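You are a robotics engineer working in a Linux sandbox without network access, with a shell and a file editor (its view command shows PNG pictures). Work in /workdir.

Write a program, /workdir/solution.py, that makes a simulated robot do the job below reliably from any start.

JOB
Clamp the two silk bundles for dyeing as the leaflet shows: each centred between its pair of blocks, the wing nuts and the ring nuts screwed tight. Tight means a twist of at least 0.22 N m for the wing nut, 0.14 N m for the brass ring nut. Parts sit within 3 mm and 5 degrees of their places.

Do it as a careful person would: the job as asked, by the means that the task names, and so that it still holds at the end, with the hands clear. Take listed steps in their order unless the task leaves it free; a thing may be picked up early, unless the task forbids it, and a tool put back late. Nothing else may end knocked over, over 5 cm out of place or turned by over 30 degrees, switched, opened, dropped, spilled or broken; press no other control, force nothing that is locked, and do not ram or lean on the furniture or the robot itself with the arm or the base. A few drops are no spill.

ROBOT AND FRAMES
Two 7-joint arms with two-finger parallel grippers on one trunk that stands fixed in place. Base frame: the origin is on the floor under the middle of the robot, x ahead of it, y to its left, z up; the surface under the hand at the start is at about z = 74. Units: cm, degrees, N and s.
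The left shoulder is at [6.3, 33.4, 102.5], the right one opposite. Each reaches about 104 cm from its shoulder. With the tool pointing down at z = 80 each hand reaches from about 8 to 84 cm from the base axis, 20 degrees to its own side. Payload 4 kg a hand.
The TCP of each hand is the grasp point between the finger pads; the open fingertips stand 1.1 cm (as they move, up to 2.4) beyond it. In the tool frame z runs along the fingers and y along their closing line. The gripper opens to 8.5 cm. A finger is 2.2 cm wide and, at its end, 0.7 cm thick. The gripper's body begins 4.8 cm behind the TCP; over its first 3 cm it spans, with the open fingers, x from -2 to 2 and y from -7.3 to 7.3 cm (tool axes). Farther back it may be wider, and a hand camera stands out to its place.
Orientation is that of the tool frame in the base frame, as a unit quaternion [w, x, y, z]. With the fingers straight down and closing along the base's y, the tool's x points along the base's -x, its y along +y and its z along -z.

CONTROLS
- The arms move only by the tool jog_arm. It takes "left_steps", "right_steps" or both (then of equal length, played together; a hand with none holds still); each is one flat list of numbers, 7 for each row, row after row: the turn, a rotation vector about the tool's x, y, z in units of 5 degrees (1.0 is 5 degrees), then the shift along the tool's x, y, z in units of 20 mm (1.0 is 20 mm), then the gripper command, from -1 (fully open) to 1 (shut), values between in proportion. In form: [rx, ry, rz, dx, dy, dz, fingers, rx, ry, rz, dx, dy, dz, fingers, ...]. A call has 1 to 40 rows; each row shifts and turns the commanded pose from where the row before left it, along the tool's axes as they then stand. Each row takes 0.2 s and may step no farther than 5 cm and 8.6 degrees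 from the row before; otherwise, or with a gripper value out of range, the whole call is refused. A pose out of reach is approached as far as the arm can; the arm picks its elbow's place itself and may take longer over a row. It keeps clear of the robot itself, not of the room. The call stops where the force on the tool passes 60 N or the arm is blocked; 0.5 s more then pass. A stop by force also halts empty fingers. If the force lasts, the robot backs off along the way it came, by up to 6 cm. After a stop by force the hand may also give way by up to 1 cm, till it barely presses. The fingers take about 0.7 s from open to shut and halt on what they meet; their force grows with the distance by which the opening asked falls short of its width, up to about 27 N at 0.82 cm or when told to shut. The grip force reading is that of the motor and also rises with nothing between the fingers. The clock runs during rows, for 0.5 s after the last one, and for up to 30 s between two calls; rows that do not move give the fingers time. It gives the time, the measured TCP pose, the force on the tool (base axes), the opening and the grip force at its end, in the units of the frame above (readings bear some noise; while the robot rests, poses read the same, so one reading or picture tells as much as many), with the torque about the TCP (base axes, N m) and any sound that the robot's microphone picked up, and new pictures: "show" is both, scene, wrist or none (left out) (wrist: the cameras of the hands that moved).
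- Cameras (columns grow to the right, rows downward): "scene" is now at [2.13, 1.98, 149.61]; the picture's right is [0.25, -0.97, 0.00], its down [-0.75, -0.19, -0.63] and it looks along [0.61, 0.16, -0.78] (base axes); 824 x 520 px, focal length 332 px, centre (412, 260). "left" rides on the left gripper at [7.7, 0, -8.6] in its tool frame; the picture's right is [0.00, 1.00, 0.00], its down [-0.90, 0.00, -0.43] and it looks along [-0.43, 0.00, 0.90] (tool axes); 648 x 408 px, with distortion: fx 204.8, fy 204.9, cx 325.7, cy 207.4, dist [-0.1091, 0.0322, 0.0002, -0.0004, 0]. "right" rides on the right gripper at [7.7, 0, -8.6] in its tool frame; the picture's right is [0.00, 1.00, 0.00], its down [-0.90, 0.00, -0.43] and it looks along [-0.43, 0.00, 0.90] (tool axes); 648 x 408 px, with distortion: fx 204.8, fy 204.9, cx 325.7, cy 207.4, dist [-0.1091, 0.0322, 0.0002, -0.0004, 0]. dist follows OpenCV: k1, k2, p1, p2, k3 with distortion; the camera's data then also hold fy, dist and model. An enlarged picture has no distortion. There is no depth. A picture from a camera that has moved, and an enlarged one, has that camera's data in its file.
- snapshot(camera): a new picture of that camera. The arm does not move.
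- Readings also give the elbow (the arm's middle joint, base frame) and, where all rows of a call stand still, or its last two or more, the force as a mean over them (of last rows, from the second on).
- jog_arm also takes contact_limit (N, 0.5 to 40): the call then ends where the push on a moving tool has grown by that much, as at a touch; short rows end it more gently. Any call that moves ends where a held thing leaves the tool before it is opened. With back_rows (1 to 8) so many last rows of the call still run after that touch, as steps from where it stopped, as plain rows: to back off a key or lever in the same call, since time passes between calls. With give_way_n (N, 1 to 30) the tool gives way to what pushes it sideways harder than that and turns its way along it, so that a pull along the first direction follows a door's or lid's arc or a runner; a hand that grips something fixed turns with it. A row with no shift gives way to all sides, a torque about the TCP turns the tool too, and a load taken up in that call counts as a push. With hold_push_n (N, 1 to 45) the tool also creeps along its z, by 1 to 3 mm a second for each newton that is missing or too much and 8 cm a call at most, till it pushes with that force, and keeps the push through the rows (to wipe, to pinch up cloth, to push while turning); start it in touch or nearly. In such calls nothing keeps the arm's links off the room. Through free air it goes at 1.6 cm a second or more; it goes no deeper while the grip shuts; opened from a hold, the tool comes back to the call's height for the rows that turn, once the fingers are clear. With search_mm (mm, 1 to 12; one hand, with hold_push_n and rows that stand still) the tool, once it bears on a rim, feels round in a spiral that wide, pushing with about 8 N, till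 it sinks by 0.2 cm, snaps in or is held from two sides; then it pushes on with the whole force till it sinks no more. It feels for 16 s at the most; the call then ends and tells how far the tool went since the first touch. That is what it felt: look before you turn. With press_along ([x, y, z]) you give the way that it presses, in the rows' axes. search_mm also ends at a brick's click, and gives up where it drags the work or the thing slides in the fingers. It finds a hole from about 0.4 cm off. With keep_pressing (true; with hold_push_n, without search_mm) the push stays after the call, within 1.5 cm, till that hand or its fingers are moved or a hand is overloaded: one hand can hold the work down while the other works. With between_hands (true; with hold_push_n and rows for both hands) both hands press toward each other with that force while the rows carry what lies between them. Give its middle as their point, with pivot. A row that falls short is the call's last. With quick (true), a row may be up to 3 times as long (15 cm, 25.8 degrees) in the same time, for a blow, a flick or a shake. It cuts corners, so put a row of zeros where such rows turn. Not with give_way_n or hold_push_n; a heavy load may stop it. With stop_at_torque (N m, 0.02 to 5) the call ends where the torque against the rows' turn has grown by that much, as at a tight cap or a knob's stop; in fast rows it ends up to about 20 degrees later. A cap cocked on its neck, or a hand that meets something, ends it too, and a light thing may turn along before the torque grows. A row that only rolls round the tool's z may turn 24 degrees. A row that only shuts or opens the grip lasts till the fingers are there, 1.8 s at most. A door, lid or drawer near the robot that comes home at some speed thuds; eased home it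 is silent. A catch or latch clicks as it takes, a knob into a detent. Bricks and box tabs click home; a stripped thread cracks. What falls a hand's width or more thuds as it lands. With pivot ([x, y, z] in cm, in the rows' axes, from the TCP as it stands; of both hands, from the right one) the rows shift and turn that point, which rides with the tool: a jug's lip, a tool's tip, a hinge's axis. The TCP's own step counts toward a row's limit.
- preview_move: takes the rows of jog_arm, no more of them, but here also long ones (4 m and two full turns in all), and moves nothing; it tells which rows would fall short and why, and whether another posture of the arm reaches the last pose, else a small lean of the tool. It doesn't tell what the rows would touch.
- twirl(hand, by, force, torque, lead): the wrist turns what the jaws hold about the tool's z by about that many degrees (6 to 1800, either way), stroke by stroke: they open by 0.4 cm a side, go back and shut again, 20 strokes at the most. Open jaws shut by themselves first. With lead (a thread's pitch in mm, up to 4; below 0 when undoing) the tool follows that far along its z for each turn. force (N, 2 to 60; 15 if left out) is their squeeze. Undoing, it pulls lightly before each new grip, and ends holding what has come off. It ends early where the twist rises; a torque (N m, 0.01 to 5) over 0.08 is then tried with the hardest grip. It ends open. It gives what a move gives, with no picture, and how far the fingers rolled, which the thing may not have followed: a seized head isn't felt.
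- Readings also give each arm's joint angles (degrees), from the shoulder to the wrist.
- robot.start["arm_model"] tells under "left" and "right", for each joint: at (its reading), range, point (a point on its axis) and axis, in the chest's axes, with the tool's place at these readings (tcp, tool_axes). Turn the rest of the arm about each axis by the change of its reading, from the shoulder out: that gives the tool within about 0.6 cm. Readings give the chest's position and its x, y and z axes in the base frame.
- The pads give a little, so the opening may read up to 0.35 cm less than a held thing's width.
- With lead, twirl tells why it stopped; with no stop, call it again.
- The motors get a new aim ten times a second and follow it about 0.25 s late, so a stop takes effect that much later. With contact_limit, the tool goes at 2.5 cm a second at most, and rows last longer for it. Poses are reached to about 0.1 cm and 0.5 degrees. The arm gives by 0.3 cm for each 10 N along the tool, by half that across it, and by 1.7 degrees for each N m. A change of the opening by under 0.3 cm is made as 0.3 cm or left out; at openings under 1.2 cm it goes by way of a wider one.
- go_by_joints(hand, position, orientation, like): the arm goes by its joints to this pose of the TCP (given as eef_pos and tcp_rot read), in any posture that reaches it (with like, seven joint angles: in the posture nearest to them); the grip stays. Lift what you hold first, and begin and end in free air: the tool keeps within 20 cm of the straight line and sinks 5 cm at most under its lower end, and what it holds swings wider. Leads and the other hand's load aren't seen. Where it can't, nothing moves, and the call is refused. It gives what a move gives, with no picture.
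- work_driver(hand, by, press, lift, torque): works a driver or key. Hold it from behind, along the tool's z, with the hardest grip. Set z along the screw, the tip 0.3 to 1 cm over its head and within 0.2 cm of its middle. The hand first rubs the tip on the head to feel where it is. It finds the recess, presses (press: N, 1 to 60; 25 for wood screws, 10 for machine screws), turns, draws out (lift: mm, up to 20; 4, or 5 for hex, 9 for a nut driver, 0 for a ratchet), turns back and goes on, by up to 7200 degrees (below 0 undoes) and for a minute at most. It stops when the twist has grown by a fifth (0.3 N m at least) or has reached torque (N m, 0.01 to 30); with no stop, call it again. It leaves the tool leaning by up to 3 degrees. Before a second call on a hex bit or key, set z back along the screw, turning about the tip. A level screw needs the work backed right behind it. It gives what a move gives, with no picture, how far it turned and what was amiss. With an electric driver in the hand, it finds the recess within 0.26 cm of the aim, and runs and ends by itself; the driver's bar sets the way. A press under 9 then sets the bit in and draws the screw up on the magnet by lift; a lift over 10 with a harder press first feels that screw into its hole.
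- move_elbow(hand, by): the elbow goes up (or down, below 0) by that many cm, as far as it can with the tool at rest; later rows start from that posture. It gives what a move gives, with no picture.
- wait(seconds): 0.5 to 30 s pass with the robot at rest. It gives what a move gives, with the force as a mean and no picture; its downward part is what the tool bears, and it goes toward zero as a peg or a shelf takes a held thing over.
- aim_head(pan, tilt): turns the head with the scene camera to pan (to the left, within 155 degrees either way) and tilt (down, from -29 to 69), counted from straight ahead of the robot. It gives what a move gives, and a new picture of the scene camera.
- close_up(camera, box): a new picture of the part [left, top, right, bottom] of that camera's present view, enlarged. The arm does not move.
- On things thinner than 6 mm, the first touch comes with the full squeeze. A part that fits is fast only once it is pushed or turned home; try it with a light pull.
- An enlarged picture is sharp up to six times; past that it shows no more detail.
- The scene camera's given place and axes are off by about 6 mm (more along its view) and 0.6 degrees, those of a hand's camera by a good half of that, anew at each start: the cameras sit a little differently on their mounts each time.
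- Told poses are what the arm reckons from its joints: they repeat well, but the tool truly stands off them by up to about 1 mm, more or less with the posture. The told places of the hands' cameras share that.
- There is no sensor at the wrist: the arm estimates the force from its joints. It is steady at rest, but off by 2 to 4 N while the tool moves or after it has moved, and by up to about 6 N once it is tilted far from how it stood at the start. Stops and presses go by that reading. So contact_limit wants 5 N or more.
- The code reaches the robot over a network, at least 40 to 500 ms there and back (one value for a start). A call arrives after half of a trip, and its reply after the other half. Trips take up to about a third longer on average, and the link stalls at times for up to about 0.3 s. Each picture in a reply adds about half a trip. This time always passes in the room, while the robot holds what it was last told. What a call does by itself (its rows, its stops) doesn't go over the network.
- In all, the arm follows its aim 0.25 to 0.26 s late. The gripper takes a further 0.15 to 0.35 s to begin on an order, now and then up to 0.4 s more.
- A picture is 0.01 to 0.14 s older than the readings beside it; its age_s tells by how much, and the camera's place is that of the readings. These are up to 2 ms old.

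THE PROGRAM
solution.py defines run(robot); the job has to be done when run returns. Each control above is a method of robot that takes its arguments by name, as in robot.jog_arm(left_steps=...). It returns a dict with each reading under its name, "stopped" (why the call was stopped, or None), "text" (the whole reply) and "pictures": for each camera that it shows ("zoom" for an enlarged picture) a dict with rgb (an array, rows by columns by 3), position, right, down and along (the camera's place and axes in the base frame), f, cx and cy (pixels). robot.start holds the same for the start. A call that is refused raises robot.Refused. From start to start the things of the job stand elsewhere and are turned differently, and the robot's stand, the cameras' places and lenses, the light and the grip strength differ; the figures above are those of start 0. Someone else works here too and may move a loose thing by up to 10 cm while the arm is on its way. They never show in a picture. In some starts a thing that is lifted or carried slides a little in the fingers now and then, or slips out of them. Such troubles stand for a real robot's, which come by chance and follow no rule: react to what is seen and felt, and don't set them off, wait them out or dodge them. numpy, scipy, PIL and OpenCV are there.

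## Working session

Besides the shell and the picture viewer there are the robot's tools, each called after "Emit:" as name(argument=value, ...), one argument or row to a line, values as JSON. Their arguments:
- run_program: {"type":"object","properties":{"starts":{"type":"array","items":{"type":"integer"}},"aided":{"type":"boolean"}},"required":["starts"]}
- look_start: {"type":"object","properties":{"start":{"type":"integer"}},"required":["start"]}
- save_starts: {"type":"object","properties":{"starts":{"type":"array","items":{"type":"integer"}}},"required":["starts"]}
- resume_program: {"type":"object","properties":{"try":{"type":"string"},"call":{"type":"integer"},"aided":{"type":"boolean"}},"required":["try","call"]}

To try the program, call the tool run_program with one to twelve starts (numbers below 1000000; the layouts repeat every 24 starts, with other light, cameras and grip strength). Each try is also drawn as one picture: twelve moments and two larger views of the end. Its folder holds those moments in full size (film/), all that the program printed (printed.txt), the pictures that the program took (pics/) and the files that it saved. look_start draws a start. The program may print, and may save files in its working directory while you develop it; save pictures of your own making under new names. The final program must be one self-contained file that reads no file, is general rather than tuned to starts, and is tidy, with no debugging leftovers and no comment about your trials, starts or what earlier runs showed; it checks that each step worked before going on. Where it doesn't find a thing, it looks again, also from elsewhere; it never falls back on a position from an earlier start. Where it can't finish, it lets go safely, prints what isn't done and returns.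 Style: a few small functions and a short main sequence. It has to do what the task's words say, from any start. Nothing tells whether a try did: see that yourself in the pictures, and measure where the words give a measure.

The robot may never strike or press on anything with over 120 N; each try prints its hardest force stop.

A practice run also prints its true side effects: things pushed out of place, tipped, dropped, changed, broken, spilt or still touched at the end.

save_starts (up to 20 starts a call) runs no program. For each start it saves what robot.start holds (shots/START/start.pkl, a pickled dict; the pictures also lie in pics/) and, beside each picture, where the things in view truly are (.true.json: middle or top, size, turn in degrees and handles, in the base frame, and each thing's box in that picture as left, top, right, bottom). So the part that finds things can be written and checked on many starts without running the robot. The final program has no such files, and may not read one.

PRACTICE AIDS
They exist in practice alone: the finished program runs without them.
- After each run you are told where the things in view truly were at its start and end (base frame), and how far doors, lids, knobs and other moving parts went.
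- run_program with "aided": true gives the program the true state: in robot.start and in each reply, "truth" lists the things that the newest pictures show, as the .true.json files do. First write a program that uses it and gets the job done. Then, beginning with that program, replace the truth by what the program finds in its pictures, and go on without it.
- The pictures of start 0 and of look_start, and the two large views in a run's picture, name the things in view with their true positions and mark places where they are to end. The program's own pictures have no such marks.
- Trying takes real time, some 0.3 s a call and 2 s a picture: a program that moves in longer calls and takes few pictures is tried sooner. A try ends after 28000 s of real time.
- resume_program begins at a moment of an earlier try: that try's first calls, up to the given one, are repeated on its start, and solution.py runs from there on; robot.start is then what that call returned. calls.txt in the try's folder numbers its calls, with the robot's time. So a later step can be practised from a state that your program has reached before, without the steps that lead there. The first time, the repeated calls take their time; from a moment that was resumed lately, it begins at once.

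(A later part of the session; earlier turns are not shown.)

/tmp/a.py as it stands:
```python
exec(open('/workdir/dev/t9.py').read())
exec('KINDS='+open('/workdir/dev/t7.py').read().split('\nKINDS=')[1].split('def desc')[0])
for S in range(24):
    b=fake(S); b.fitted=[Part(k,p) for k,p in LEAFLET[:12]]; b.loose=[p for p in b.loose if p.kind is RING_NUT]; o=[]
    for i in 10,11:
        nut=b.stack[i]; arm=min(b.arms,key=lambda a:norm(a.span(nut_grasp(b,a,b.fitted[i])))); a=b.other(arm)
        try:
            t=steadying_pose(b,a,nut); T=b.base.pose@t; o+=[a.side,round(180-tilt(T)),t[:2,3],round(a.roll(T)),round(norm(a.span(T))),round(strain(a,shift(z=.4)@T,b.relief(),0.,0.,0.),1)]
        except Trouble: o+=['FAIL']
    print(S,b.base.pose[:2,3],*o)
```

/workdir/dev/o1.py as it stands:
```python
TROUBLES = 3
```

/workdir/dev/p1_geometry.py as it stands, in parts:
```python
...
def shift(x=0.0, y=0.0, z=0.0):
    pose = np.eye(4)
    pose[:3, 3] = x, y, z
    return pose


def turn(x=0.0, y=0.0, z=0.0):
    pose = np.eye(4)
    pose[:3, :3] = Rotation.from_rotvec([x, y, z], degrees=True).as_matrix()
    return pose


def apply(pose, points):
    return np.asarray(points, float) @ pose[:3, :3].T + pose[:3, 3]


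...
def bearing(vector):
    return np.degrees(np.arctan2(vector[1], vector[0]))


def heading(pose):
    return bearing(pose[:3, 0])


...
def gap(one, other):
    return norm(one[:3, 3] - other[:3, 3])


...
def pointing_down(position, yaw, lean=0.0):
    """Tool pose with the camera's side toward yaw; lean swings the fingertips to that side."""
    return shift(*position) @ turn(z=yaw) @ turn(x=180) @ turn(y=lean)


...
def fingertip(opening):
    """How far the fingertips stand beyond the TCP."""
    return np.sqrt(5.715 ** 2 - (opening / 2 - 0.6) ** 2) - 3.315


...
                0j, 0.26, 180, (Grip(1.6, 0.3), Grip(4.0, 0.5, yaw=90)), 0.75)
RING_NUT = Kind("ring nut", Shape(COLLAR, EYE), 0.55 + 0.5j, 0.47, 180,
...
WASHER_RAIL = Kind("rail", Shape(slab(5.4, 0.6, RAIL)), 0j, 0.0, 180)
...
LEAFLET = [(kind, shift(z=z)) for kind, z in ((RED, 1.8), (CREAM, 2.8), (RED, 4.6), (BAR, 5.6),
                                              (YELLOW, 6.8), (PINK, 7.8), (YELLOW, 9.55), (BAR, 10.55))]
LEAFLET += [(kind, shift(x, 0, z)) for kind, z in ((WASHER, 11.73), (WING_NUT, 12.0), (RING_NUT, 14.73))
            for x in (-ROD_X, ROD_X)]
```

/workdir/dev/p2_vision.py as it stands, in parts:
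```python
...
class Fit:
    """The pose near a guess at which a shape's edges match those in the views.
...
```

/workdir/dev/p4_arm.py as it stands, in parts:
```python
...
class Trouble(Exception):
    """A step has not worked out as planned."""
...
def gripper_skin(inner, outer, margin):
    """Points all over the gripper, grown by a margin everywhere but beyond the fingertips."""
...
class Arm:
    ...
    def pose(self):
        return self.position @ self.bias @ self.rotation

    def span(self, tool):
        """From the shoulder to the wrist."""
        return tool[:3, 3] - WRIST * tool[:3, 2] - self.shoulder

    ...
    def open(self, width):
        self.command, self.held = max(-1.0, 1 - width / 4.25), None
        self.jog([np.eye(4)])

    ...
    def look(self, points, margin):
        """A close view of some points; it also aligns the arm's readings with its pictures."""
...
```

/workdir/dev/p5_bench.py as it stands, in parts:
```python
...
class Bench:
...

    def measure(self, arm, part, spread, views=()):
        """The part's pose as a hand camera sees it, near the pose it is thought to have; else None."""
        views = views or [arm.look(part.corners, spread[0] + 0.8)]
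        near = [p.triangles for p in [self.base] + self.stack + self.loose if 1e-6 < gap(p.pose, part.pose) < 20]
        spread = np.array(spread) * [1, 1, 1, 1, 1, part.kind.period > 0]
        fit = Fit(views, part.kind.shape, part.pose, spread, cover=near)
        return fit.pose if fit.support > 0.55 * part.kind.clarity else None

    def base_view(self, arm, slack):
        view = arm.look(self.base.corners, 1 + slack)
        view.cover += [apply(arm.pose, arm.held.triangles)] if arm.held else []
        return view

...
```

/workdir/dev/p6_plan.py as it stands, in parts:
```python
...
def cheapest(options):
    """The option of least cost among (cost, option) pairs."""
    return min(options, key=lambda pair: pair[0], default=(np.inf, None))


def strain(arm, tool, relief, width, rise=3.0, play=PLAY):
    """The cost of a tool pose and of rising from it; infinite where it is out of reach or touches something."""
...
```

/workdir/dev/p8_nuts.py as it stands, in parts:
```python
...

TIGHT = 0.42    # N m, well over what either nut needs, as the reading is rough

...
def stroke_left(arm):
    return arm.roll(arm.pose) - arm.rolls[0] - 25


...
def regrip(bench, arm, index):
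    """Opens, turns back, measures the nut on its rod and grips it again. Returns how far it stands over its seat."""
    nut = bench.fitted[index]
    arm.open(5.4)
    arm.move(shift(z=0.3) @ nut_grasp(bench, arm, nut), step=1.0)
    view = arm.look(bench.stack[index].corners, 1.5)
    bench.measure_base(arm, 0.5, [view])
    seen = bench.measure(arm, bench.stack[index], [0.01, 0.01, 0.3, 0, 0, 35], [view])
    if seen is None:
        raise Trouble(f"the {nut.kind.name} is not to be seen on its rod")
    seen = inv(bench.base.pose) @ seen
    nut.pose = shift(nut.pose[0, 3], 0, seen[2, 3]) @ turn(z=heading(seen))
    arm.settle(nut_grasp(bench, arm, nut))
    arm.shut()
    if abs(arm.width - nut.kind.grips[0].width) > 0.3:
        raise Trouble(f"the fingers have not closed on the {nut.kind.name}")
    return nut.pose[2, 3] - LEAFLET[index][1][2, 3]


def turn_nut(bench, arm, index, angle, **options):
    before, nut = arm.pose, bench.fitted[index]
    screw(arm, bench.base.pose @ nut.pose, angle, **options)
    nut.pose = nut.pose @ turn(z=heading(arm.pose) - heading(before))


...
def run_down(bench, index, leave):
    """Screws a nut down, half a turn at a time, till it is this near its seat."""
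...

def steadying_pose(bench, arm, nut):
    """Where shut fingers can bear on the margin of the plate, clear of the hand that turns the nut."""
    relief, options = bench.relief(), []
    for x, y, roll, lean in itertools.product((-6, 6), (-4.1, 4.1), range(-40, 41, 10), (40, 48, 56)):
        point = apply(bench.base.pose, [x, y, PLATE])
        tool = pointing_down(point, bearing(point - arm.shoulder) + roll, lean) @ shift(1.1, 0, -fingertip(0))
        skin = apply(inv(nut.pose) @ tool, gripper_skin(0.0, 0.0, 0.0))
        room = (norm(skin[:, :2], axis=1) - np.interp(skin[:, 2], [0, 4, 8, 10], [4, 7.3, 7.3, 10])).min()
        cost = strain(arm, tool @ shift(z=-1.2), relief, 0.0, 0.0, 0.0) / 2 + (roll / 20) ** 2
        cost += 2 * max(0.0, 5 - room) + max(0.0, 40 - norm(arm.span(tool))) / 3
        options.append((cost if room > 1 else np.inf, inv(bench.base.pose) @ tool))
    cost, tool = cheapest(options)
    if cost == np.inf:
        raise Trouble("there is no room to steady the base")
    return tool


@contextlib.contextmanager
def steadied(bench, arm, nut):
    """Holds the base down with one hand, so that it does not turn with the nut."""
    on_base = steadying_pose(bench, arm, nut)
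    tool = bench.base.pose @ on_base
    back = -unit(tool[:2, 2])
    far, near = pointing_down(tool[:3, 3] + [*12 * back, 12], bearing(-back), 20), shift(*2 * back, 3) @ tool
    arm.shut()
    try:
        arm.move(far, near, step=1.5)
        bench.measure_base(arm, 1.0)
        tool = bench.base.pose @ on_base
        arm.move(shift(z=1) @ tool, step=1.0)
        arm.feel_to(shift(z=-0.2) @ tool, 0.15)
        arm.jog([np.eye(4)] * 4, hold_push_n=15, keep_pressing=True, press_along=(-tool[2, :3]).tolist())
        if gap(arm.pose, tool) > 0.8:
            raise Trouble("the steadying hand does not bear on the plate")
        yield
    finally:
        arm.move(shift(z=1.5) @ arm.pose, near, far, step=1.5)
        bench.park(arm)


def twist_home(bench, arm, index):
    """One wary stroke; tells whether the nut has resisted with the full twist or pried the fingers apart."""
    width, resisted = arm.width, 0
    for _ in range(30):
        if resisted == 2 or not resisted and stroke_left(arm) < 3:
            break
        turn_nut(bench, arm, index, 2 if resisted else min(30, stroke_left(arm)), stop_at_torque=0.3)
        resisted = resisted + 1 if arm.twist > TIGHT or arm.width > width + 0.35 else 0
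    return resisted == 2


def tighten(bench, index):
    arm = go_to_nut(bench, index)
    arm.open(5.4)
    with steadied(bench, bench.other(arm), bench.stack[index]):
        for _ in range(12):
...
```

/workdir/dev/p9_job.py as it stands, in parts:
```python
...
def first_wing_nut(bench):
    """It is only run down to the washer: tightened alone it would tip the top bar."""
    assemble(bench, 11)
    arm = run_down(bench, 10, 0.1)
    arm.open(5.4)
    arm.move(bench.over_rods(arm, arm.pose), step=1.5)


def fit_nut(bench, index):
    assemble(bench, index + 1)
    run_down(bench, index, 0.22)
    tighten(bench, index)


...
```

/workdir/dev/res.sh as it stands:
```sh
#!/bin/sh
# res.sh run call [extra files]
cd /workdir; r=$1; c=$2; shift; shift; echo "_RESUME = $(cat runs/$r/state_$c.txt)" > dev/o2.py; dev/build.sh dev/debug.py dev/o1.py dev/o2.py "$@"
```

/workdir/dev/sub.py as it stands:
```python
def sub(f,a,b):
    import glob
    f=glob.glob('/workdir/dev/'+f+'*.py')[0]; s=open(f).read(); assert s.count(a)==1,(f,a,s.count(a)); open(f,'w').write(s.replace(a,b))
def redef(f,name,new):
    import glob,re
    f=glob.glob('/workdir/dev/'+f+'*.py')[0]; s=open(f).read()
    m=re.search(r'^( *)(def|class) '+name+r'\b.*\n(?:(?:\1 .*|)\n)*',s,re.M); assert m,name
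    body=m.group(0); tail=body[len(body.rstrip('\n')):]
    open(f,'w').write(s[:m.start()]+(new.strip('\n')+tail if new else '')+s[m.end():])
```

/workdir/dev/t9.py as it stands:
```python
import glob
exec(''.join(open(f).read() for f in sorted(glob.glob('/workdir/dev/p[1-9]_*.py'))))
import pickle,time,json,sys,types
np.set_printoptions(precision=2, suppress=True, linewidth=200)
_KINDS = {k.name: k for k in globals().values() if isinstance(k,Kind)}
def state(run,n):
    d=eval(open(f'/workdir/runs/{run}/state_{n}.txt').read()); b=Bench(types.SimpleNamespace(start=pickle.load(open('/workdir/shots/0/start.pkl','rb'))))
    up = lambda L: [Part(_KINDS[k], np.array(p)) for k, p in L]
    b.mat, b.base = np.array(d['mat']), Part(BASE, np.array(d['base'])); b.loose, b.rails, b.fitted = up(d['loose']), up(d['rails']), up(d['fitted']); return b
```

```bash
cd /workdir; python3 - <<'EOF'
exec(open('dev/sub.py').read())
sub('p1','(WASHER, 11.73), (WING_NUT, 12.0)','(WASHER, 11.76), (WING_NUT, 12.06)')
sub('p1','yaw=90)), 0.75)','yaw=90)), 0.7)')
redef('p5','measure','''
    def measure(self, arm, part, spread, views=()):
        """The part's pose as a hand camera sees it, near the pose it is thought to have; else None.

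        spread is as for a Fit, in level axes with x toward the camera's side of the hand.
        """
        views = views or [arm.look(part.corners, spread[0] + 0.8)]
        near = [p.triangles for p in [self.base] + self.stack + self.loose if 1e-6 < gap(p.pose, part.pose) < 20]
        spread = np.array(spread) * [1, 1, 1, 1, 1, part.kind.period > 0]
        fit = Fit(views, part.kind.shape, part.pose, spread, shift(*part.pose[:3, 3]) @ turn(z=heading(arm.pose)), near)
        return fit.pose if fit.support > 0.55 * part.kind.clarity else None
''')
sub('p8','[0.01, 0.01, 0.3, 0, 0, 35]','[0.002, 0.15, 0.3, 0, 0, 35]')
sub('p8','TIGHT = 0.42','TIGHT = 0.38')
redef('p8','twist_home','''
def twist_home(bench, arm, index):
    """One stroke in small steps; tells whether the nut has stood firm against the full twist.

    A seated nut also pries the fingers apart, which limits the twist and bears out the reading.
    """
    signs = 0
    while signs or stroke_left(arm) > 0:
        turn_nut(bench, arm, index, 4 if signs else 10)
        new = int(arm.twist > TIGHT) + int(arm.width > LEAFLET[index][0].grips[0].width + 0.25)
        signs = signs + new if new else 0
        if signs >= 2:
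            return True
    return False
''')
redef('p8','steadying_pose','''
def steadying_pose(bench, arm, nut):
    """Where on the base shut fingers can bear on the plate's margin, clear of the hand that turns the nut."""
    relief, options = bench.relief(), []
    own_side = np.sign(apply(inv(bench.base.pose), arm.shoulder)[0])
    spots = [(6 * own_side, 4.1, 0), (0, 4.35, 5), (-6 * own_side, 4.1, 12)]
    for (x, y, cost), side, roll, lean in itertools.product(spots, (-1, 1), range(-40, 41, 10), (48, 55, 62)):
        point = apply(bench.base.pose, [x, y * side, PLATE])
        tool = pointing_down(point, bearing(point - arm.shoulder) + roll, lean) @ shift(1.1, 0, -fingertip(0))
        skin = apply(inv(nut.pose) @ tool, gripper_skin(0.0, 0.0, 0.0))
        room = (norm(skin[:, :2], axis=1) - np.interp(skin[:, 2], [0, 4, 8, 10], [4, 7.3, 7.3, 10])).min()
        cost += strain(arm, tool @ shift(z=-1.2), relief, 0.0, 0.0, 0.0) / 2 + (roll / 20) ** 2
        cost += 2 * max(0.0, 4 - room) + max(0.0, 40 - norm(arm.span(tool))) / 3
        options.append((cost if room > 1 else np.inf, inv(bench.base.pose) @ tool))
    cost, tool = cheapest(options)
    if cost == np.inf:
        raise Trouble("there is no room to steady the base")
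    return tool
''')
sub('p8','press_along=(-tool[2, :3]).tolist())','press_along=([*0.3 * back, -1] @ tool[:3, :3]).tolist())')
sub('p8','hold_push_n=15, keep_pressing=True, ','hold_push_n=16, keep_pressing=True,\n                ')
sub('p9','run_down(bench, 10, 0.1)','run_down(bench, 10, 0.04)')
sub('p9','run_down(bench, index, 0.22)','run_down(bench, index, 0.23)')
EOF
python3 /tmp/a.py | awk '!s[$2$3$4]++'; dev/res.sh 016_start31 548
```

```text
0 [59.5 16.5] right 55 [ 6.69 -5.21] -17 40 7.0 right 62 [ 0.42 -5.87] -48 48 7.3
1 [59.5  1.5] right 48 [ 6.36 -5.06] -17 34 inf left 48 [-6.31 -5.07] 17 32 inf
2 [59.5 -3.5] right 48 [ 6.28 -5.08] -18 31 inf left 48 [-6.39 -5.05] 17 35 inf
3 [64.5  1.5] right 48 [ 6.32 -5.07] -16 38 inf left 48 [-6.28 -5.09] 17 37 inf
4 [64.5  6.5] right 48 [ 6.38 -5.05] -16 40 inf left 48 [-6.37 -5.06] 0 34 inf
5 [64.5 -3.5] right 48 [ 6.24 -5.09] -17 36 inf left 48 [-6.35 -5.06] 16 39 inf
7 [65.9 12.9] right 62 [-0.3  5.9] -47 50 7.3 right 62 [-6.95  5.36] 0 41 7.0
8 [64.5 16.5] right 62 [ 6.99 -5.32] 0 42 7.0 right 62 [ 0.35 -5.89] -47 51 7.3
13 [59.5 11.5] right 48 [ 6.32 -5.07] -32 41 inf right 62 [ 0.34 -5.89] -49 45 7.3
17 [64.  -0.5] left 62 [7.04 5.29] 53 39 7.3 right 62 [-0.27  5.9 ] 36 37 3.2
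19 [59.5  6.5] right 48 [ 6.26 -5.09] -33 38 inf left 48 [-6.05 -5.12] 35 32 inf
1399 solution.py
```

```bash
cd /workdir; ls; ls dev; wc -l dev/p*.py; cat dev/build.sh dev/res.sh dev/o1.py; cat dev/debug.py
```

```text
__pycache__
dev
pics
runs
shots
solution.py
start0
build.sh
debug.py
e1.py
e2.py
e3.py
e4.py
e5.py
e6.py
e7.py
e8.py
e9.py
lg.sh
lib0.py
m1.py
mont.py
o1.py
o2.py
p1_geometry.py
p2_vision.py
p3_search.py
p4_arm.py
p5_bench.py
p6_plan.py
p7_carry.py
p8_nuts.py
p9_job.py
res.sh
sub.py
t1.py
t2.py
t3.py
t4.py
t5.py
t6.py
t7.py
t8.py
t9.py
  230 dev/p1_geometry.py
  166 dev/p2_vision.py
   72 dev/p3_search.py
  179 dev/p4_arm.py
  156 dev/p5_bench.py
   94 dev/p6_plan.py
  154 dev/p7_carry.py
  158 dev/p8_nuts.py
  104 dev/p9_job.py
 1313 total
#!/bin/sh
# ./dev/build.sh [extra dev files...]  -> solution.py
cd /workdir && cat dev/p[1-9]_*.py "$@" > solution.py && python3 -m py_compile solution.py && wc -l solution.py
#!/bin/sh
# res.sh run call [extra files]
cd /workdir; r=$1; c=$2; shift; shift; echo "_RESUME = $(cat runs/$r/state_$c.txt)" > dev/o2.py; dev/build.sh dev/debug.py dev/o1.py dev/o2.py "$@"
TROUBLES = 3


# ======== DEV ONLY ========
import os as _os, time as _time, pickle as _pickle
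np.set_printoptions(precision=2, suppress=True, linewidth=200)
_S = dict(t=0.0, n=0, calls=0, t0=_time.time())
def _p6(T): return ' '.join(f'{v:.2f}' for v in T[:3, 3]) + ' r ' + ' '.join(f'{v:.1f}' for v in rotation_of(T))
_print = print
def _log(*a):
    with open('log.txt', 'a') as f: _print(f"[{_S['t']:.0f}s c{_S['calls']}]", *a, file=f)
def print(*a): _log('###', *a); _print(f"[{_S['t']:.0f}s]", str(a[-1])[:70])
class _Robot:
    def __init__(s, r): s._r = r; s.start = r.start; s.Refused = r.Refused
    def __getattr__(s, n):
        def call(**k):
            r = getattr(s._r, n)(**k); _S['calls'] += 1; _S['t'] = r.get('time_s') or _S['t']
            if n == 'jog_arm':
                h = 'left' if 'left_steps' in k else 'right'
                if r.get('stopped') or 'stop_at_torque' in k or 'hold_push_n' in k:
                    _log('   jog', h[0], r[h + '_eef_pos'], 'F', r[h + '_force'], 'Mz', r[h + '_moment'][2], 'w', r[h + '_gripper_width'], 'j', [round(j) for j in r[h + '_joint angles']], (r.get('stopped') or '')[:110])
                e = [l for l in r['text'].split('\n') if l and not l.startswith(('left_', 'right_', 'time_s', 'chest', 'head', 'stopped in', 'left joints', 'right joints'))]
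                if e: _log('   >>', str(e)[:300])
            return r
        return call
_fit0 = Fit.__init__
def _fit(s, views, shape, guess, spread, frame=None, cover=()):
    _fit0(s, views, shape, guess, spread, frame, cover)
    if views[0].size[0] > 700: return
    _S['n'] += 1; name = ([k.name for k in (BASE, RED, YELLOW, CREAM, BAR, WASHER, WING_NUT, RING_NUT) if k.shape is shape] + ['pads'])[0].split()[-1 if shape in (BASE.shape, BAR.shape, BUNDLE) else 0]
    _log(f"  fit{_S['n']} {name} s={s.support:.2f} at", s.pose[:3, 3], f'y{heading(s.pose):.1f} t{tilt(s.pose):.1f} d', _p6(inv(s.frame) @ s.pose @ inv(s.local)))
    ims = []
    for v in views:
        im = v.rgb[..., ::-1].copy(); P, D = v.edges_of(shape, s.pose, cover)
        if len(P):
            px = v.project(apply(s.pose, P))
            for p, e in zip(px[::2], v.edge_offsets(px, v.normals(s.pose, P, D), 3)[::2]):
                cv2.circle(im, tuple(int(round(q)) for q in p * 16), 12, (0, 255, 0) if abs(e) < 1 else (0, 255, 255) if abs(e) < 3.5 else (0, 0, 255), -1, cv2.LINE_AA, 4)
        ims.append(cv2.resize(im, (648, 411)))
    cv2.imwrite(f"f{_S['n']:03d}.jpg", np.hstack(ims), [1, 88])
    _pickle.dump(dict(name=name, views=[(cv2.imencode('.jpg', v.rgb, [1, 97])[1], v.f, v.centre, v.pose, [c.astype(np.float32) for c in v.cover]) for v in views], guess=guess, spread=spread, frame=frame, cover=[c.astype(np.float32) for c in cover], pose=s.pose), open(f"f{_S['n']:03d}.pkl", 'wb'))
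Fit.__init__ = _fit
def _wrap(name, before=None, after=None, owner=None):
    f = getattr(owner, name) if owner else globals()[name]
    def g(*a, **k):
        if before: _log(name, before(*a, **k))
        r = f(*a, **k)
        if after: _log(name, '->', after(r, *a, **k))
        return r
    setattr(owner, name, g) if owner else globals().__setitem__(name, g)
_wrap('take', lambda b, m: f"{m.part.kind.name} {m.arm.side} at {m.part.pose[:3,3]} grasp {m.grasp[:3,3]} lean {180-tilt(m.grasp):.0f} roll {m.arm.roll(m.part.pose@m.grasp):.0f}>{m.arm.roll(m.goal@m.grasp):.0f} {'' if m.final else 'RELAY '+str(m.goal[:2,3])} real {_time.time()-_S['t0']:.0f}", lambda r, b, m: f'{r} w {m.arm.width}')
_wrap('regrip', None, lambda r, b, a, i: f'{i} height {r:.3f} w {a.width} real {_time.time()-_S["t0"]:.0f}')
_wrap('search', None, lambda r, b, k: [(p.kind.name[:6], *np.round(p.pose[:3, 3], 1).tolist(), round(heading(p.pose))) for p in b.loose], Bench)
_wrap('measure', None, lambda r, b, a, p, *x: None if r is None else 'base' if p.kind is BASE else 'in base ' + _p6(inv(b.base.pose) @ r), Bench)
_KINDS = {k.name: k for k in (BASE, RED, YELLOW, CREAM, PINK, BAR, WASHER, WING_NUT, RING_NUT, WASHER_RAIL)}
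def _dump(b):
    pk = lambda L: [(p.kind.name, p.pose.tolist()) for p in L]
    d = dict(head=b.head_correction.tolist(), mat=b.mat.tolist(), base=b.base.pose.tolist(), loose=pk(b.loose), rails=pk(b.rails), fitted=pk(b.fitted), step=_S.get('step'),
             arms=[(a.bias.tolist(), a.correction.tolist(), float(a.command), a.parked) for a in b.arms])
    open(f"state_{_S['calls']}.txt", 'w').write(repr(d)); return f'STATE n={len(b.fitted)}'
_wrap('plan', lambda b, *a: _dump(b))
_wrap('tighten', lambda b, *a: _dump(b))
_binit = Bench.__init__
def _bi(b, robot):
    if _RESUME and 'left_tcp_rot' not in robot.start: robot.start = robot.wait(seconds=0.5)
    _binit(b, robot); _S['bench'] = b
    if _RESUME:
        for h in 'left', 'right': robot.start.setdefault('pictures', {})[h] = robot.snapshot(camera=h)['pictures'][h]
        d = _RESUME; up = lambda L: [Part(_KINDS[k], np.array(p)) for k, p in L]
        b.head_correction, b.mat, b.base = np.array(d['head']), np.array(d['mat']), Part(BASE, np.array(d['base']))
        b.loose, b.rails, b.fitted = up(d['loose']), up(d['rails']), up(d['fitted'])
        for a, (bias, c, cmd, parked) in zip(b.arms, d['arms']): a.bias, a.correction, a.command, a.parked = np.array(bias), np.array(c), cmd, parked
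Bench.__init__ = _bi
def _stepper(i, f):
    def g(*a): _S['step'] = i; return f(*a)
    return g
STEPS = [(s[0], _stepper(i, s[1]), *s[2:]) for i, s in enumerate(STEPS)]
_RESUME, _LAST, _AFTER = None, 99, None
_run = run
def run(robot):
    global STEPS
    STEPS = STEPS[_RESUME['step'] if _RESUME else 0:_LAST]
    _run(_Robot(robot))
    if _AFTER: _AFTER(_S['bench'])
    print(f"END real {round(_time.time() - _S['t0'])}")
```

```bash
cd /workdir; cat dev/p1_*.py dev/p2_*.py dev/p3_*.py
```

```text
"""Builds the silk dyeing clamp of the leaflet with two arms.

The head camera finds the parts; the hand cameras, calibrated on their own fingers, measure each
part before it is gripped, while it is held and after it is laid down. Lengths are in cm, angles in
degrees and poses are 4 x 4 matrices. A part's frame is at the middle of its underside, x lengthwise.
"""
import contextlib
import itertools
from dataclasses import dataclass
from functools import cached_property, lru_cache

import cv2
import numpy as np
from numpy.linalg import inv, norm
from scipy.ndimage import maximum_filter
from scipy.spatial.transform import Rotation


# ---------------------------------------------------------------- geometry

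def shift(x=0.0, y=0.0, z=0.0):
    pose = np.eye(4)
    pose[:3, 3] = x, y, z
    return pose


def turn(x=0.0, y=0.0, z=0.0):
    pose = np.eye(4)
    pose[:3, :3] = Rotation.from_rotvec([x, y, z], degrees=True).as_matrix()
    return pose


def apply(pose, points):
    return np.asarray(points, float) @ pose[:3, :3].T + pose[:3, 3]


def unit(vectors):
    return vectors / (norm(vectors, axis=-1, keepdims=True) + 1e-12)


def wrap(angle, period=360):
    return (angle + period / 2) % period - period / 2


def bearing(vector):
    return np.degrees(np.arctan2(vector[1], vector[0]))


def heading(pose):
    return bearing(pose[:3, 0])


def tilt(pose):
    return np.degrees(np.arccos(np.clip(pose[2, 2], -1, 1)))


def levelled(pose):
    return shift(*pose[:3, 3]) @ turn(z=heading(pose))


def gap(one, other):
    return norm(one[:3, 3] - other[:3, 3])


def rotation_of(pose):
    return Rotation.from_matrix(pose[:3, :3]).as_rotvec(degrees=True)


def pointing_down(position, yaw, lean=0.0):
    """Tool pose with the camera's side toward yaw; lean swings the fingertips to that side."""
    return shift(*position) @ turn(z=yaw) @ turn(x=180) @ turn(y=lean)


# ---------------------------------------------------------------- shapes of the parts

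class Shape:
    """A surface made of lofts, each a stack of closed rings of points, and its edges."""

    def __init__(self, *lofts, marks=()):
        edges, triangles = [], []
        for rings in lofts:
            after = np.roll(rings, -1, axis=1)
            normals = unit(np.cross(after[1:] - rings[:-1], rings[1:] - after[:-1]))
            padded = np.concatenate([normals[:1], normals, normals[-1:]])
            edges.append(np.stack([rings, after, padded[:-1], padded[1:]], 2).reshape(-1, 4, 3))
            edges.append(np.stack([rings[:-1], rings[1:], normals, np.roll(normals, 1, 1)], 2).reshape(-1, 4, 3))
            for corner in after[:-1], rings[1:]:
                triangles.append(np.stack([rings[:-1], corner, after[1:]], 2).reshape(-1, 3, 3))
        for ring in marks:
            edges.append(np.stack([ring, np.roll(ring, -1, 0), 0 * ring + [0, 0, 1], 0 * ring], 1))
        edges = np.concatenate(edges)
        self.edges = edges[norm(edges[:, 1] - edges[:, 0], axis=1) > 1e-6]
        self.sharp = (self.edges[:, 2] * self.edges[:, 3]).sum(1) < 0.8
        self.triangles = np.concatenate(triangles)
        self.corners = self.edges[:, 0]
        self.height, self.radius = self.corners[:, 2].max(), norm(self.corners[:, :2], axis=1).max()

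    def outline(self, eye, spacing):
        """Points and directions along the creases and silhouettes that face an eye."""
        facing = ((eye - self.edges[:, :1]) * self.edges[:, 2:]).sum(2) > 0
        return sample_edges(self.edges[(facing[:, 0] != facing[:, 1]) | (self.sharp & facing.any(1))], spacing)


def sample_edges(edges, spacing):
    spans = edges[:, 1] - edges[:, 0]
    ends = np.cumsum(norm(spans, axis=1))
    along = np.arange(spacing / 2, ends[-1], spacing)
    index = np.searchsorted(ends, along)
    directions = unit(spans[index])
    return edges[index, 1] - directions * (ends[index] - along)[:, None], directions


def hidden(eye, points, triangles):
    """Which points lie behind one of the triangles as seen from the eye."""
    rays, (a, b, c) = points - eye, (triangles - eye).transpose(1, 0, 2)
    volume = (a * np.cross(b, c)).sum(1)
    weights = [rays @ (np.cross(p, q) * np.sign(volume)[:, None]).T for p, q in ((a, b), (b, c), (c, a))]
    beyond = sum(weights) * (1 - 0.15 / norm(rays, axis=1))[:, None] > np.abs(volume) + 1e-6
    return (beyond & (weights[0] > 0) & (weights[1] > 0) & (weights[2] > 0)).any(1)


def lathe(*profile, sides=24):
    angles = np.arange(sides) * 2 * np.pi / sides
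    return np.array([np.c_[r * np.cos(angles), r * np.sin(angles), np.full(sides, z)] for r, z in profile])


def prism(polygon, low, high):
    polygon = np.array(polygon, float)
    middle = 0 * polygon + polygon.mean(0)
    layers = (middle, low), (polygon, low), (polygon, high), (middle, high)
    return np.array([np.c_[ring, np.full(len(ring), z)] for ring, z in layers])


def slab(length, width, height):
    return prism(np.array([(-1, -1), (1, -1), (1, 1), (-1, 1)]) * [length / 2, width / 2], 0, height)


def circle(radius, z, x=0.0):
    return lathe((radius, z))[0] + [x, 0, 0]


def disc(radius, height, sides=24):
    return lathe((0, 0), (radius, 0), (radius, height), (0, height), sides=sides)


def fingertip(opening):
    """How far the fingertips stand beyond the TCP."""
    return np.sqrt(5.715 ** 2 - (opening / 2 - 0.6) ** 2) - 3.315


def finger_pads(opening):
    """Both pads in the tool's frame, each a layer of rubber on a plate with round corners."""
    arc = [(0.6 + 0.5 * np.sin(a), 0.5 - 0.5 * np.cos(a)) for a in np.linspace(0, np.pi / 2, 6)]
    outline = arc + [(1.1, 3.75), (-1.1, 3.75)] + [(-x, y) for x, y in arc[::-1]]
    pad = shift(y=opening / 2 + 0.025, z=fingertip(opening)) @ turn(x=-90)
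    return Shape(*[apply(turn(z=side) @ pad, prism(outline, *layer))
                   for side in (0, 180) for layer in ((0, 0.15), (0.15, 0.66))])


@dataclass(eq=False)
class Kind:
    name: str
    shape: Shape
    tint: complex            # saturation and hue, as length and angle
    clarity: float           # share of its edges that a picture usually shows
    period: int              # turn after which it looks the same; 0 for round things
    grips: tuple = ()        # the first is the proper one
    let_go: float = 0.1      # height over its place at which it is first let go

    @property
    def spins(self):
        return [turn(z=angle) for angle in range(0, 360, self.period or 15)]


@dataclass(eq=False)
class Grip:
    width: float             # between the fingers
    tips: float              # height of the fingertips over the part's underside
    offsets: tuple = (0,)    # places along the part where it may be taken
    leans: tuple = (0, 5, -5, 10, -10, 14, 18, -18, 24, 32)
    yaw: float = 0.0         # 0 closes across the part, 90 along it


@dataclass(eq=False)
class Part:
    kind: Kind
    pose: np.ndarray

    @property
    def corners(self):
        return apply(self.pose, self.kind.shape.corners)

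    @property
    def triangles(self):
        return apply(self.pose, self.kind.shape.triangles)


MAT, MAT_THICKNESS, RAIL = np.array([16.0, 34.0]), 0.87, 0.8    # half depth and width; the washers lie on rails
ROD_X, ROD_TOP, PLATE, PITCH = 7.55, 15.65, 1.8, 0.125
ROD = lathe((0.38, PLATE), (0.38, ROD_TOP - 0.1), (0.3, ROD_TOP), (0, ROD_TOP), sides=16)
WING = apply(turn(x=90), prism([(0.61, 0.11), (1.02, 0.11), (2.01, 1.18), (1.94, 1.8), (1.27, 1.83),
                                (1.08, 1.73), (0.61, 1.05)], -0.19, 0.19))
COLLAR = lathe((0, 0), (0.95, 0), (0.95, 1.09), (0.55, 1.38), (0, 1.38))
EYE = apply(shift(z=2.55) @ turn(x=90),
            lathe(*[(1.19 + 0.355 * np.cos(a), 0.355 * np.sin(a)) for a in np.linspace(0.3, 0.3 + 2 * np.pi, 13)]))
BUNDLE, SQUASH = Shape(slab(7.87, 5.7, 1.8)), 0.91    # a grip narrows the silk

BASE = Kind("clamp base", Shape(slab(20, 10, PLATE), ROD + [ROD_X, 0, 0], ROD - [ROD_X, 0, 0],
                                marks=[circle(2.65, PLATE), circle(2.86, PLATE)]), 0.03 + 0.03j, 0.45, 180)
RED = Kind("red block", Shape(disc(2.6, 1.0, 48)), 0.77 + 0.07j, 0.6, 0, (Grip(5.2, 0.25),))
YELLOW = Kind("yellow block", Shape(slab(4.6, 4.6, 1.0)), 0.56 + 0.57j, 0.6, 90, (Grip(4.6, 0.25),))
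CREAM = Kind("cream bundle", BUNDLE, 0.16 + 0.15j, 0.55, 180,
             (Grip(5.4, 0.6, (0, 1, -1, 1.8, 2.5)), Grip(7.6, 0.6, yaw=90)))
PINK = Kind("pink bundle", BUNDLE, 0.3 + 0.01j, 0.52, 180, CREAM.grips)
BAR = Kind("clamp bar", Shape(slab(19, 5, 1.2), marks=[circle(0.5, 1.2, x) for x in (-ROD_X, ROD_X)]),
           0.34 + 0.23j, 0.55, 180, (Grip(5.0, 0.25, (0, 1, -1, 2, -2)),))
WASHER = Kind("washer", Shape(disc(1.215, 0.3), marks=[circle(0.445, 0.3)]), 0j, 0.33, 0,
              (Grip(2.4, -0.35), Grip(2.4, -0.1, leans=(0, 5, 10))), 0.5)
WING_NUT = Kind("wing nut", Shape(disc(0.81, 1.03), WING, apply(turn(z=180), WING), marks=[circle(0.43, 1.03)]),
                0j, 0.26, 180, (Grip(1.6, 0.3), Grip(4.0, 0.5, yaw=90)), 0.7)
RING_NUT = Kind("ring nut", Shape(COLLAR, EYE), 0.55 + 0.5j, 0.47, 180,
                (Grip(0.7, 1.8), Grip(3.1, 1.8, yaw=90)), 0.7)
WASHER_RAIL = Kind("rail", Shape(slab(5.4, 0.6, RAIL)), 0j, 0.0, 180)
NUTS, HARDWARE = (WING_NUT, RING_NUT), (WASHER, WING_NUT, RING_NUT)

# The leaflet's order, with each part's place on the base.
LEAFLET = [(kind, shift(z=z)) for kind, z in ((RED, 1.8), (CREAM, 2.8), (RED, 4.6), (BAR, 5.6),
                                              (YELLOW, 6.8), (PINK, 7.8), (YELLOW, 9.55), (BAR, 10.55))]
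LEAFLET += [(kind, shift(x, 0, z)) for kind, z in ((WASHER, 11.76), (WING_NUT, 12.06), (RING_NUT, 14.73))
            for x in (-ROD_X, ROD_X)]


# ---------------------------------------------------------------- fitting shapes to pictures

def camera_pose(picture):
    pose = shift(*picture["position"])
    pose[:3, :3] = Rotation.from_matrix(np.c_[picture["right"], picture["down"], picture["along"]]).as_matrix()
    return pose


def gradients(rgb):
    smooth = cv2.GaussianBlur(np.sqrt(rgb.astype(np.float32) + 10) * 22, (0, 0), 1.0)
    return cv2.Sobel(smooth, -1, 1, 0) / 8, cv2.Sobel(smooth, -1, 0, 1) / 8


def edge_directions(gx, gy):
    """Per pixel, the edge normal at twice its angle; its length is near 1 on any clear edge."""
    xx, yy, xy = (gx * gx).mean(2), (gy * gy).mean(2), (gx * gy).mean(2)
    return np.dstack([xx - yy, 2 * xy]) / (cv2.dilate(xx + yy, np.ones((5, 5))) + 9)[..., None]


def doubled(normals):
    return np.stack([normals[:, 0] ** 2 - normals[:, 1] ** 2, 2 * normals[:, 0] * normals[:, 1]], 1)


def lookup(image, pixels):
    return cv2.remap(image, pixels.astype(np.float32), None, cv2.INTER_LINEAR)


class View:
    """A picture without distortion and the pose of its camera."""

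    def __init__(self, picture, correction=np.eye(4)):
        self.rgb, self.f, self.centre = picture["rgb"], picture["f"], np.array([picture["cx"], picture["cy"]]) - 0.5
        self.size = np.array(self.rgb.shape[1::-1])
        self.pose = camera_pose(picture) @ correction
        self.cover = []    # triangles of what rides with the camera and blocks its sight

    @cached_property
    def gradients(self):
        return gradients(self.rgb)

    @cached_property
    def directions(self):
        return edge_directions(*self.gradients)

    def project(self, points):
        local = apply(inv(self.pose), points)
        return self.f * local[..., :2] / np.maximum(local[..., 2:], 0.1) + self.centre

    def on_plane(self, pixels, z):
        flat = (np.asarray(pixels) - self.centre) / self.f
        rays = flat @ self.pose[:3, :2].T + self.pose[:3, 2]
        return self.pose[:3, 3] + rays * (z - self.pose[2, 3]) / rays[..., 2:]

    def shows(self, points):
        pixels = self.project(points)
        return ((pixels > 4) & (pixels < self.size - 5)).all(-1)

    def normals(self, pose, points, directions):
        along = unit(self.project(apply(pose, points + 0.01 * directions)) - self.project(apply(pose, points)))
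        return along[:, ::-1] * [1, -1]

    def edges_of(self, shape, pose, cover=()):
        """The shape's edge points in plain sight, in its own frame; cover lists triangles in front of it."""
        eye = apply(inv(pose), self.pose[:3, 3])
        points, directions = shape.outline(eye, 0.02)
        pixels = self.project(apply(pose, points))
        lengths = norm(self.project(apply(pose, points + 0.02 * directions)) - pixels, axis=1)
        lengths = np.cumsum(lengths * self.shows(apply(pose, points)))
        chosen = np.flatnonzero(np.diff(lengths // max(2.0, lengths[-1] / 400)))
        triangles = np.concatenate([shape.triangles] + [apply(inv(pose), t) for t in (*self.cover, *cover)])
        chosen = chosen[~hidden(eye, points[chosen], triangles)]
        return points[chosen], directions[chosen]

    def edge_offsets(self, pixels, normals, reach):
        """How far along each normal the best edge of that direction lies; NaN where there is none."""
        steps = np.arange(-reach - 1, reach + 1.1, 0.5)
        gx, gy = (lookup(g, pixels[:, None] + steps[:, None] * normals[:, None]) for g in self.gradients)
        nx, ny = normals.T[:, :, None, None]
        across, along = (np.sqrt((g ** 2).mean(2)) for g in (gx * nx + gy * ny, gx * ny - gy * nx))
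        before, here, after = across[:, :-4], across[:, 2:-2], across[:, 4:]
        peaks = (here >= across[:, 1:-3]) & (here >= across[:, 3:-1]) & (here > 1.3) & (here > 2 * along[:, 2:-2])
        merit = peaks * np.sqrt(here) / (1 + (1.5 * steps[2:-2] / reach) ** 2)
        places = steps[2:-2] + np.clip((after - before) / np.maximum(4 * here - 2 * before - 2 * after, 1e-6), -.5, .5)
        return np.where(merit.any(1), places[np.arange(len(pixels)), merit.argmax(1)], np.nan)


class Fit:
    """The pose near a guess at which a shape's edges match those in the views.

    spread tells how far the guess may be off, in three shifts and three turns along the axes of
    frame. support, up to 1, tells how much of the expected edges the views show.
    """

    def __init__(self, views, shape, guess, spread, frame=None, cover=()):
        self.views, self.shape, self.cover, self.spread = views, shape, cover, np.array(spread, float)
        self.frame = shift(*guess[:3, 3]) if frame is None else frame
        self.local = inv(self.frame) @ guess
        self.pose, self.support = guess, 0.0
        if sum(len(points) for _, points, _ in self.edges(np.zeros(6))) >= 25:
            starts = [np.zeros(6)] + [self.search(np.random.default_rng(seed)) for seed in range(3)]
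            self.support, best = max((self.refine(start) for start in starts), key=lambda result: result[0])
            self.pose = self.poses(best)[0]

    def poses(self, moves):
        moves = np.atleast_2d(moves) * self.spread
        poses = np.tile(np.eye(4), (len(moves), 1, 1))
        poses[:, :3, :3], poses[:, :3, 3] = Rotation.from_rotvec(moves[:, 3:], degrees=True).as_matrix(), moves[:, :3]
        return self.frame @ poses @ self.local

    def edges(self, move):
        found = [(view, *view.edges_of(self.shape, self.poses(move)[0], self.cover)) for view in self.views]
        return [entry for entry in found if len(entry[1])]

    def pixels(self, view, points, moves):
        poses = self.poses(moves)
        return view.project(points @ poses[:, :3, :3].transpose(0, 2, 1) + poses[:, None, :3, 3])

    def agreement(self, edges, moves, typical, least_blur):
        """For each move, how much of the edges the views show; edges of a rare direction count more."""
        total, weight = np.zeros(len(moves)), 1e-9
        for view, points, directions in edges:
            every = np.s_[::len(points) * len(moves) // 60000 + 1]
            pixels = self.pixels(view, points[every], moves)
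            blur = np.clip(np.median(norm(pixels.std(0), axis=1)) / 6, least_blur, 10)
            wanted = doubled(view.normals(self.poses(typical)[0], points[every], directions[every]))
            weights = (np.maximum(wanted @ wanted.T, 0) ** 4).sum(1) ** -0.6
            found = lookup(cv2.GaussianBlur(view.directions, (0, 0), blur), pixels)
            total, weight = total + blur / least_blur * (found * wanted).sum(2) @ weights, weight + weights.sum()
        return total / weight

    def search(self, random):
        """Narrows a cloud of trial poses on ever sharper edge maps."""
        moves = random.uniform(-1, 1, (1000, 6)) * (self.spread > 0)
        best = np.zeros(6)
        for stage in range(6):
            if stage % 2 == 0:
                edges = self.edges(best)
            elite = moves[np.argsort(-self.agreement(edges, moves, best, 1))[:25]]
            best = elite[0]
            a, b, c = elite[random.integers(0, 25, (3, 400))]
            moves = np.r_[elite, np.clip(a + 0.4 * (b - c), -1.2, 1.2)]
        return best

    def refine(self, move):
        """Pulls the edge points onto the nearest edges by robust least squares."""
        for reach in 5, 4, 3, 2, 2:
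            if reach in (5, 3):
                edges = self.edges(move)
            if not edges:
                return 0.0, move
            slopes, offsets = [], []
            for view, points, directions in edges:
                normals = view.normals(self.poses(move)[0], points, directions)
                pixels = self.pixels(view, points, move + np.r_[np.zeros((1, 6)), 1e-3 * np.eye(6)])
                slopes.append(((pixels[1:] - pixels[0]) * normals).sum(2).T / 1e-3)
                offsets.append(view.edge_offsets(pixels[0], normals, reach))
            slopes, offsets = np.concatenate(slopes), np.nan_to_num(np.concatenate(offsets), nan=1e6)
            step = np.zeros(6)
            for _ in range(4):
                weights = 1 / (1 + ((offsets - slopes @ step) * 2 / reach) ** 2) ** 2
                step = np.linalg.solve(slopes.T * weights @ slopes + 8 * np.eye(6),
                                       slopes.T * weights @ offsets - 8 * move)
            move = move + step
        return self.agreement(edges, [move], move, 0.5)[0], move


# ---------------------------------------------------------------- finding things

def tints(rgb):
    hsv = cv2.cvtColor(rgb.astype(np.float32) / 255, cv2.COLOR_RGB2HSV)
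    return hsv[..., 1] * np.exp(1j * np.radians(hsv[..., 0]))


def likeness(tint, kind):
    return np.exp(-np.abs(tint - kind.tint) ** 2 / (0.25 + 0.25 * abs(kind.tint)) ** 2)


def plan_view(view, middle, radius, cell):
    """The view redrawn as from above on the level of middle, and the place of each of its pixels."""
    steps = np.arange(-int(radius / cell), int(radius / cell) + 1) * cell
    places = np.dstack(np.meshgrid(steps, steps, 0.0)) + middle
    return lookup(view.rgb, view.project(places)), places


def find_mat(view, middle):
    """The pose of the blue mat, x pointing away from the robot; None if it is not in view."""
    image, places = plan_view(view, middle, 80, 0.3)
    blue = (tints(cv2.blur(image, (3, 3))) * np.exp(-1j * np.radians(218))).real > 0.06
    count, labels = cv2.connectedComponents(blue.astype(np.uint8))
    for label in np.argsort(-np.bincount(labels[blue], minlength=count))[:min(3, count - 1)]:
        centre, sides, angle = cv2.minAreaRect(places[labels == label][:, :2].astype(np.float32))
        if np.allclose(sorted(sides), 2 * MAT, rtol=0.15):
            return shift(*centre, middle[2]) @ turn(z=wrap(angle + 90 * (sides[0] > sides[1]), 180))


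def spot(view, kind, middle, radius, count):
    """The poses on the level of middle where edges and colour are most like a part of this kind."""
    cell, lift = np.clip(kind.shape.radius / 25, 0.1, 0.25), [0, 0, min(kind.shape.height, PLATE)]
    half = int((kind.shape.radius + 2) / cell)
    image, places = plan_view(view, middle + lift, radius + half * cell, cell)
    edges = cv2.GaussianBlur(edge_directions(*gradients(image)), (0, 0), 1.3)
    poses = [turn(z=yaw) for yaw in np.arange(0, kind.period or 1, 180 * cell / kind.shape.radius)]
    scores = []
    for pose in poses:
        points, directions = view.edges_of(kind.shape, shift(*middle) @ pose)
        start, end = (view.on_plane(view.project(apply(pose, p) + middle), places[0, 0, 2])[:, :2] - middle[:2]
                      for p in (points, points + 0.01 * directions))
        within = np.abs(start).max(1) < half * cell
        columns, rows = np.round(start[within] / cell).astype(int).T + half
        template = np.zeros((2 * half + 1, 2 * half + 1, 2), np.float32)
        np.add.at(template, (rows, columns), -doubled(unit(end - start))[within] / max(len(rows), 1))
        scores.append(cv2.matchTemplate(edges, template, cv2.TM_CCORR))
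    inner = np.s_[half:-half, half:-half]
    best = np.max(scores, 0) * (0.1 + cv2.blur(likeness(tints(image), kind), (19, 19))[inner])
    peaks = np.argwhere(best == maximum_filter(best, 19))
    return [shift(*places[inner][row, column] - lift) @ poses[np.argmax([score[row, column] for score in scores])]
            for row, column in peaks[np.argsort(-best[tuple(peaks.T)])[:count]]]


def merit(view, kind, fit):
    """How well edges and colour bear out a fit; about 1 for a part in plain sight."""
    mask = np.zeros(view.rgb.shape[:2], np.uint8)
    for triangle in np.round(view.project(apply(fit.pose, kind.shape.triangles))).astype(np.int32):
        cv2.fillConvexPoly(mask, triangle, 1)
    if not mask.any():
        return 0.0
    return fit.support / kind.clarity * np.quantile(likeness(tints(view.rgb[mask > 0][None]), kind), 0.6)


def sightings(view, kind, middle, radius):
    """Likely parts of a kind round a point, as pairs of merit and part."""
    tip, yaw = 5 if kind is BAR else 1, 12 if kind.period else 0
    spread = [0.8, 0.8, 0.1 * tip, tip, tip, yaw] if kind is not BASE else [2, 2, 2, 1, 1, 4]
    fits = [Fit([view], kind.shape, guess, spread) for guess in spot(view, kind, middle, radius, 4)]
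    found = [(merit(view, kind, fit), Part(kind, fit.pose)) for fit in fits]
    return [(score, part) for score, part in found if score > 0.6]
```

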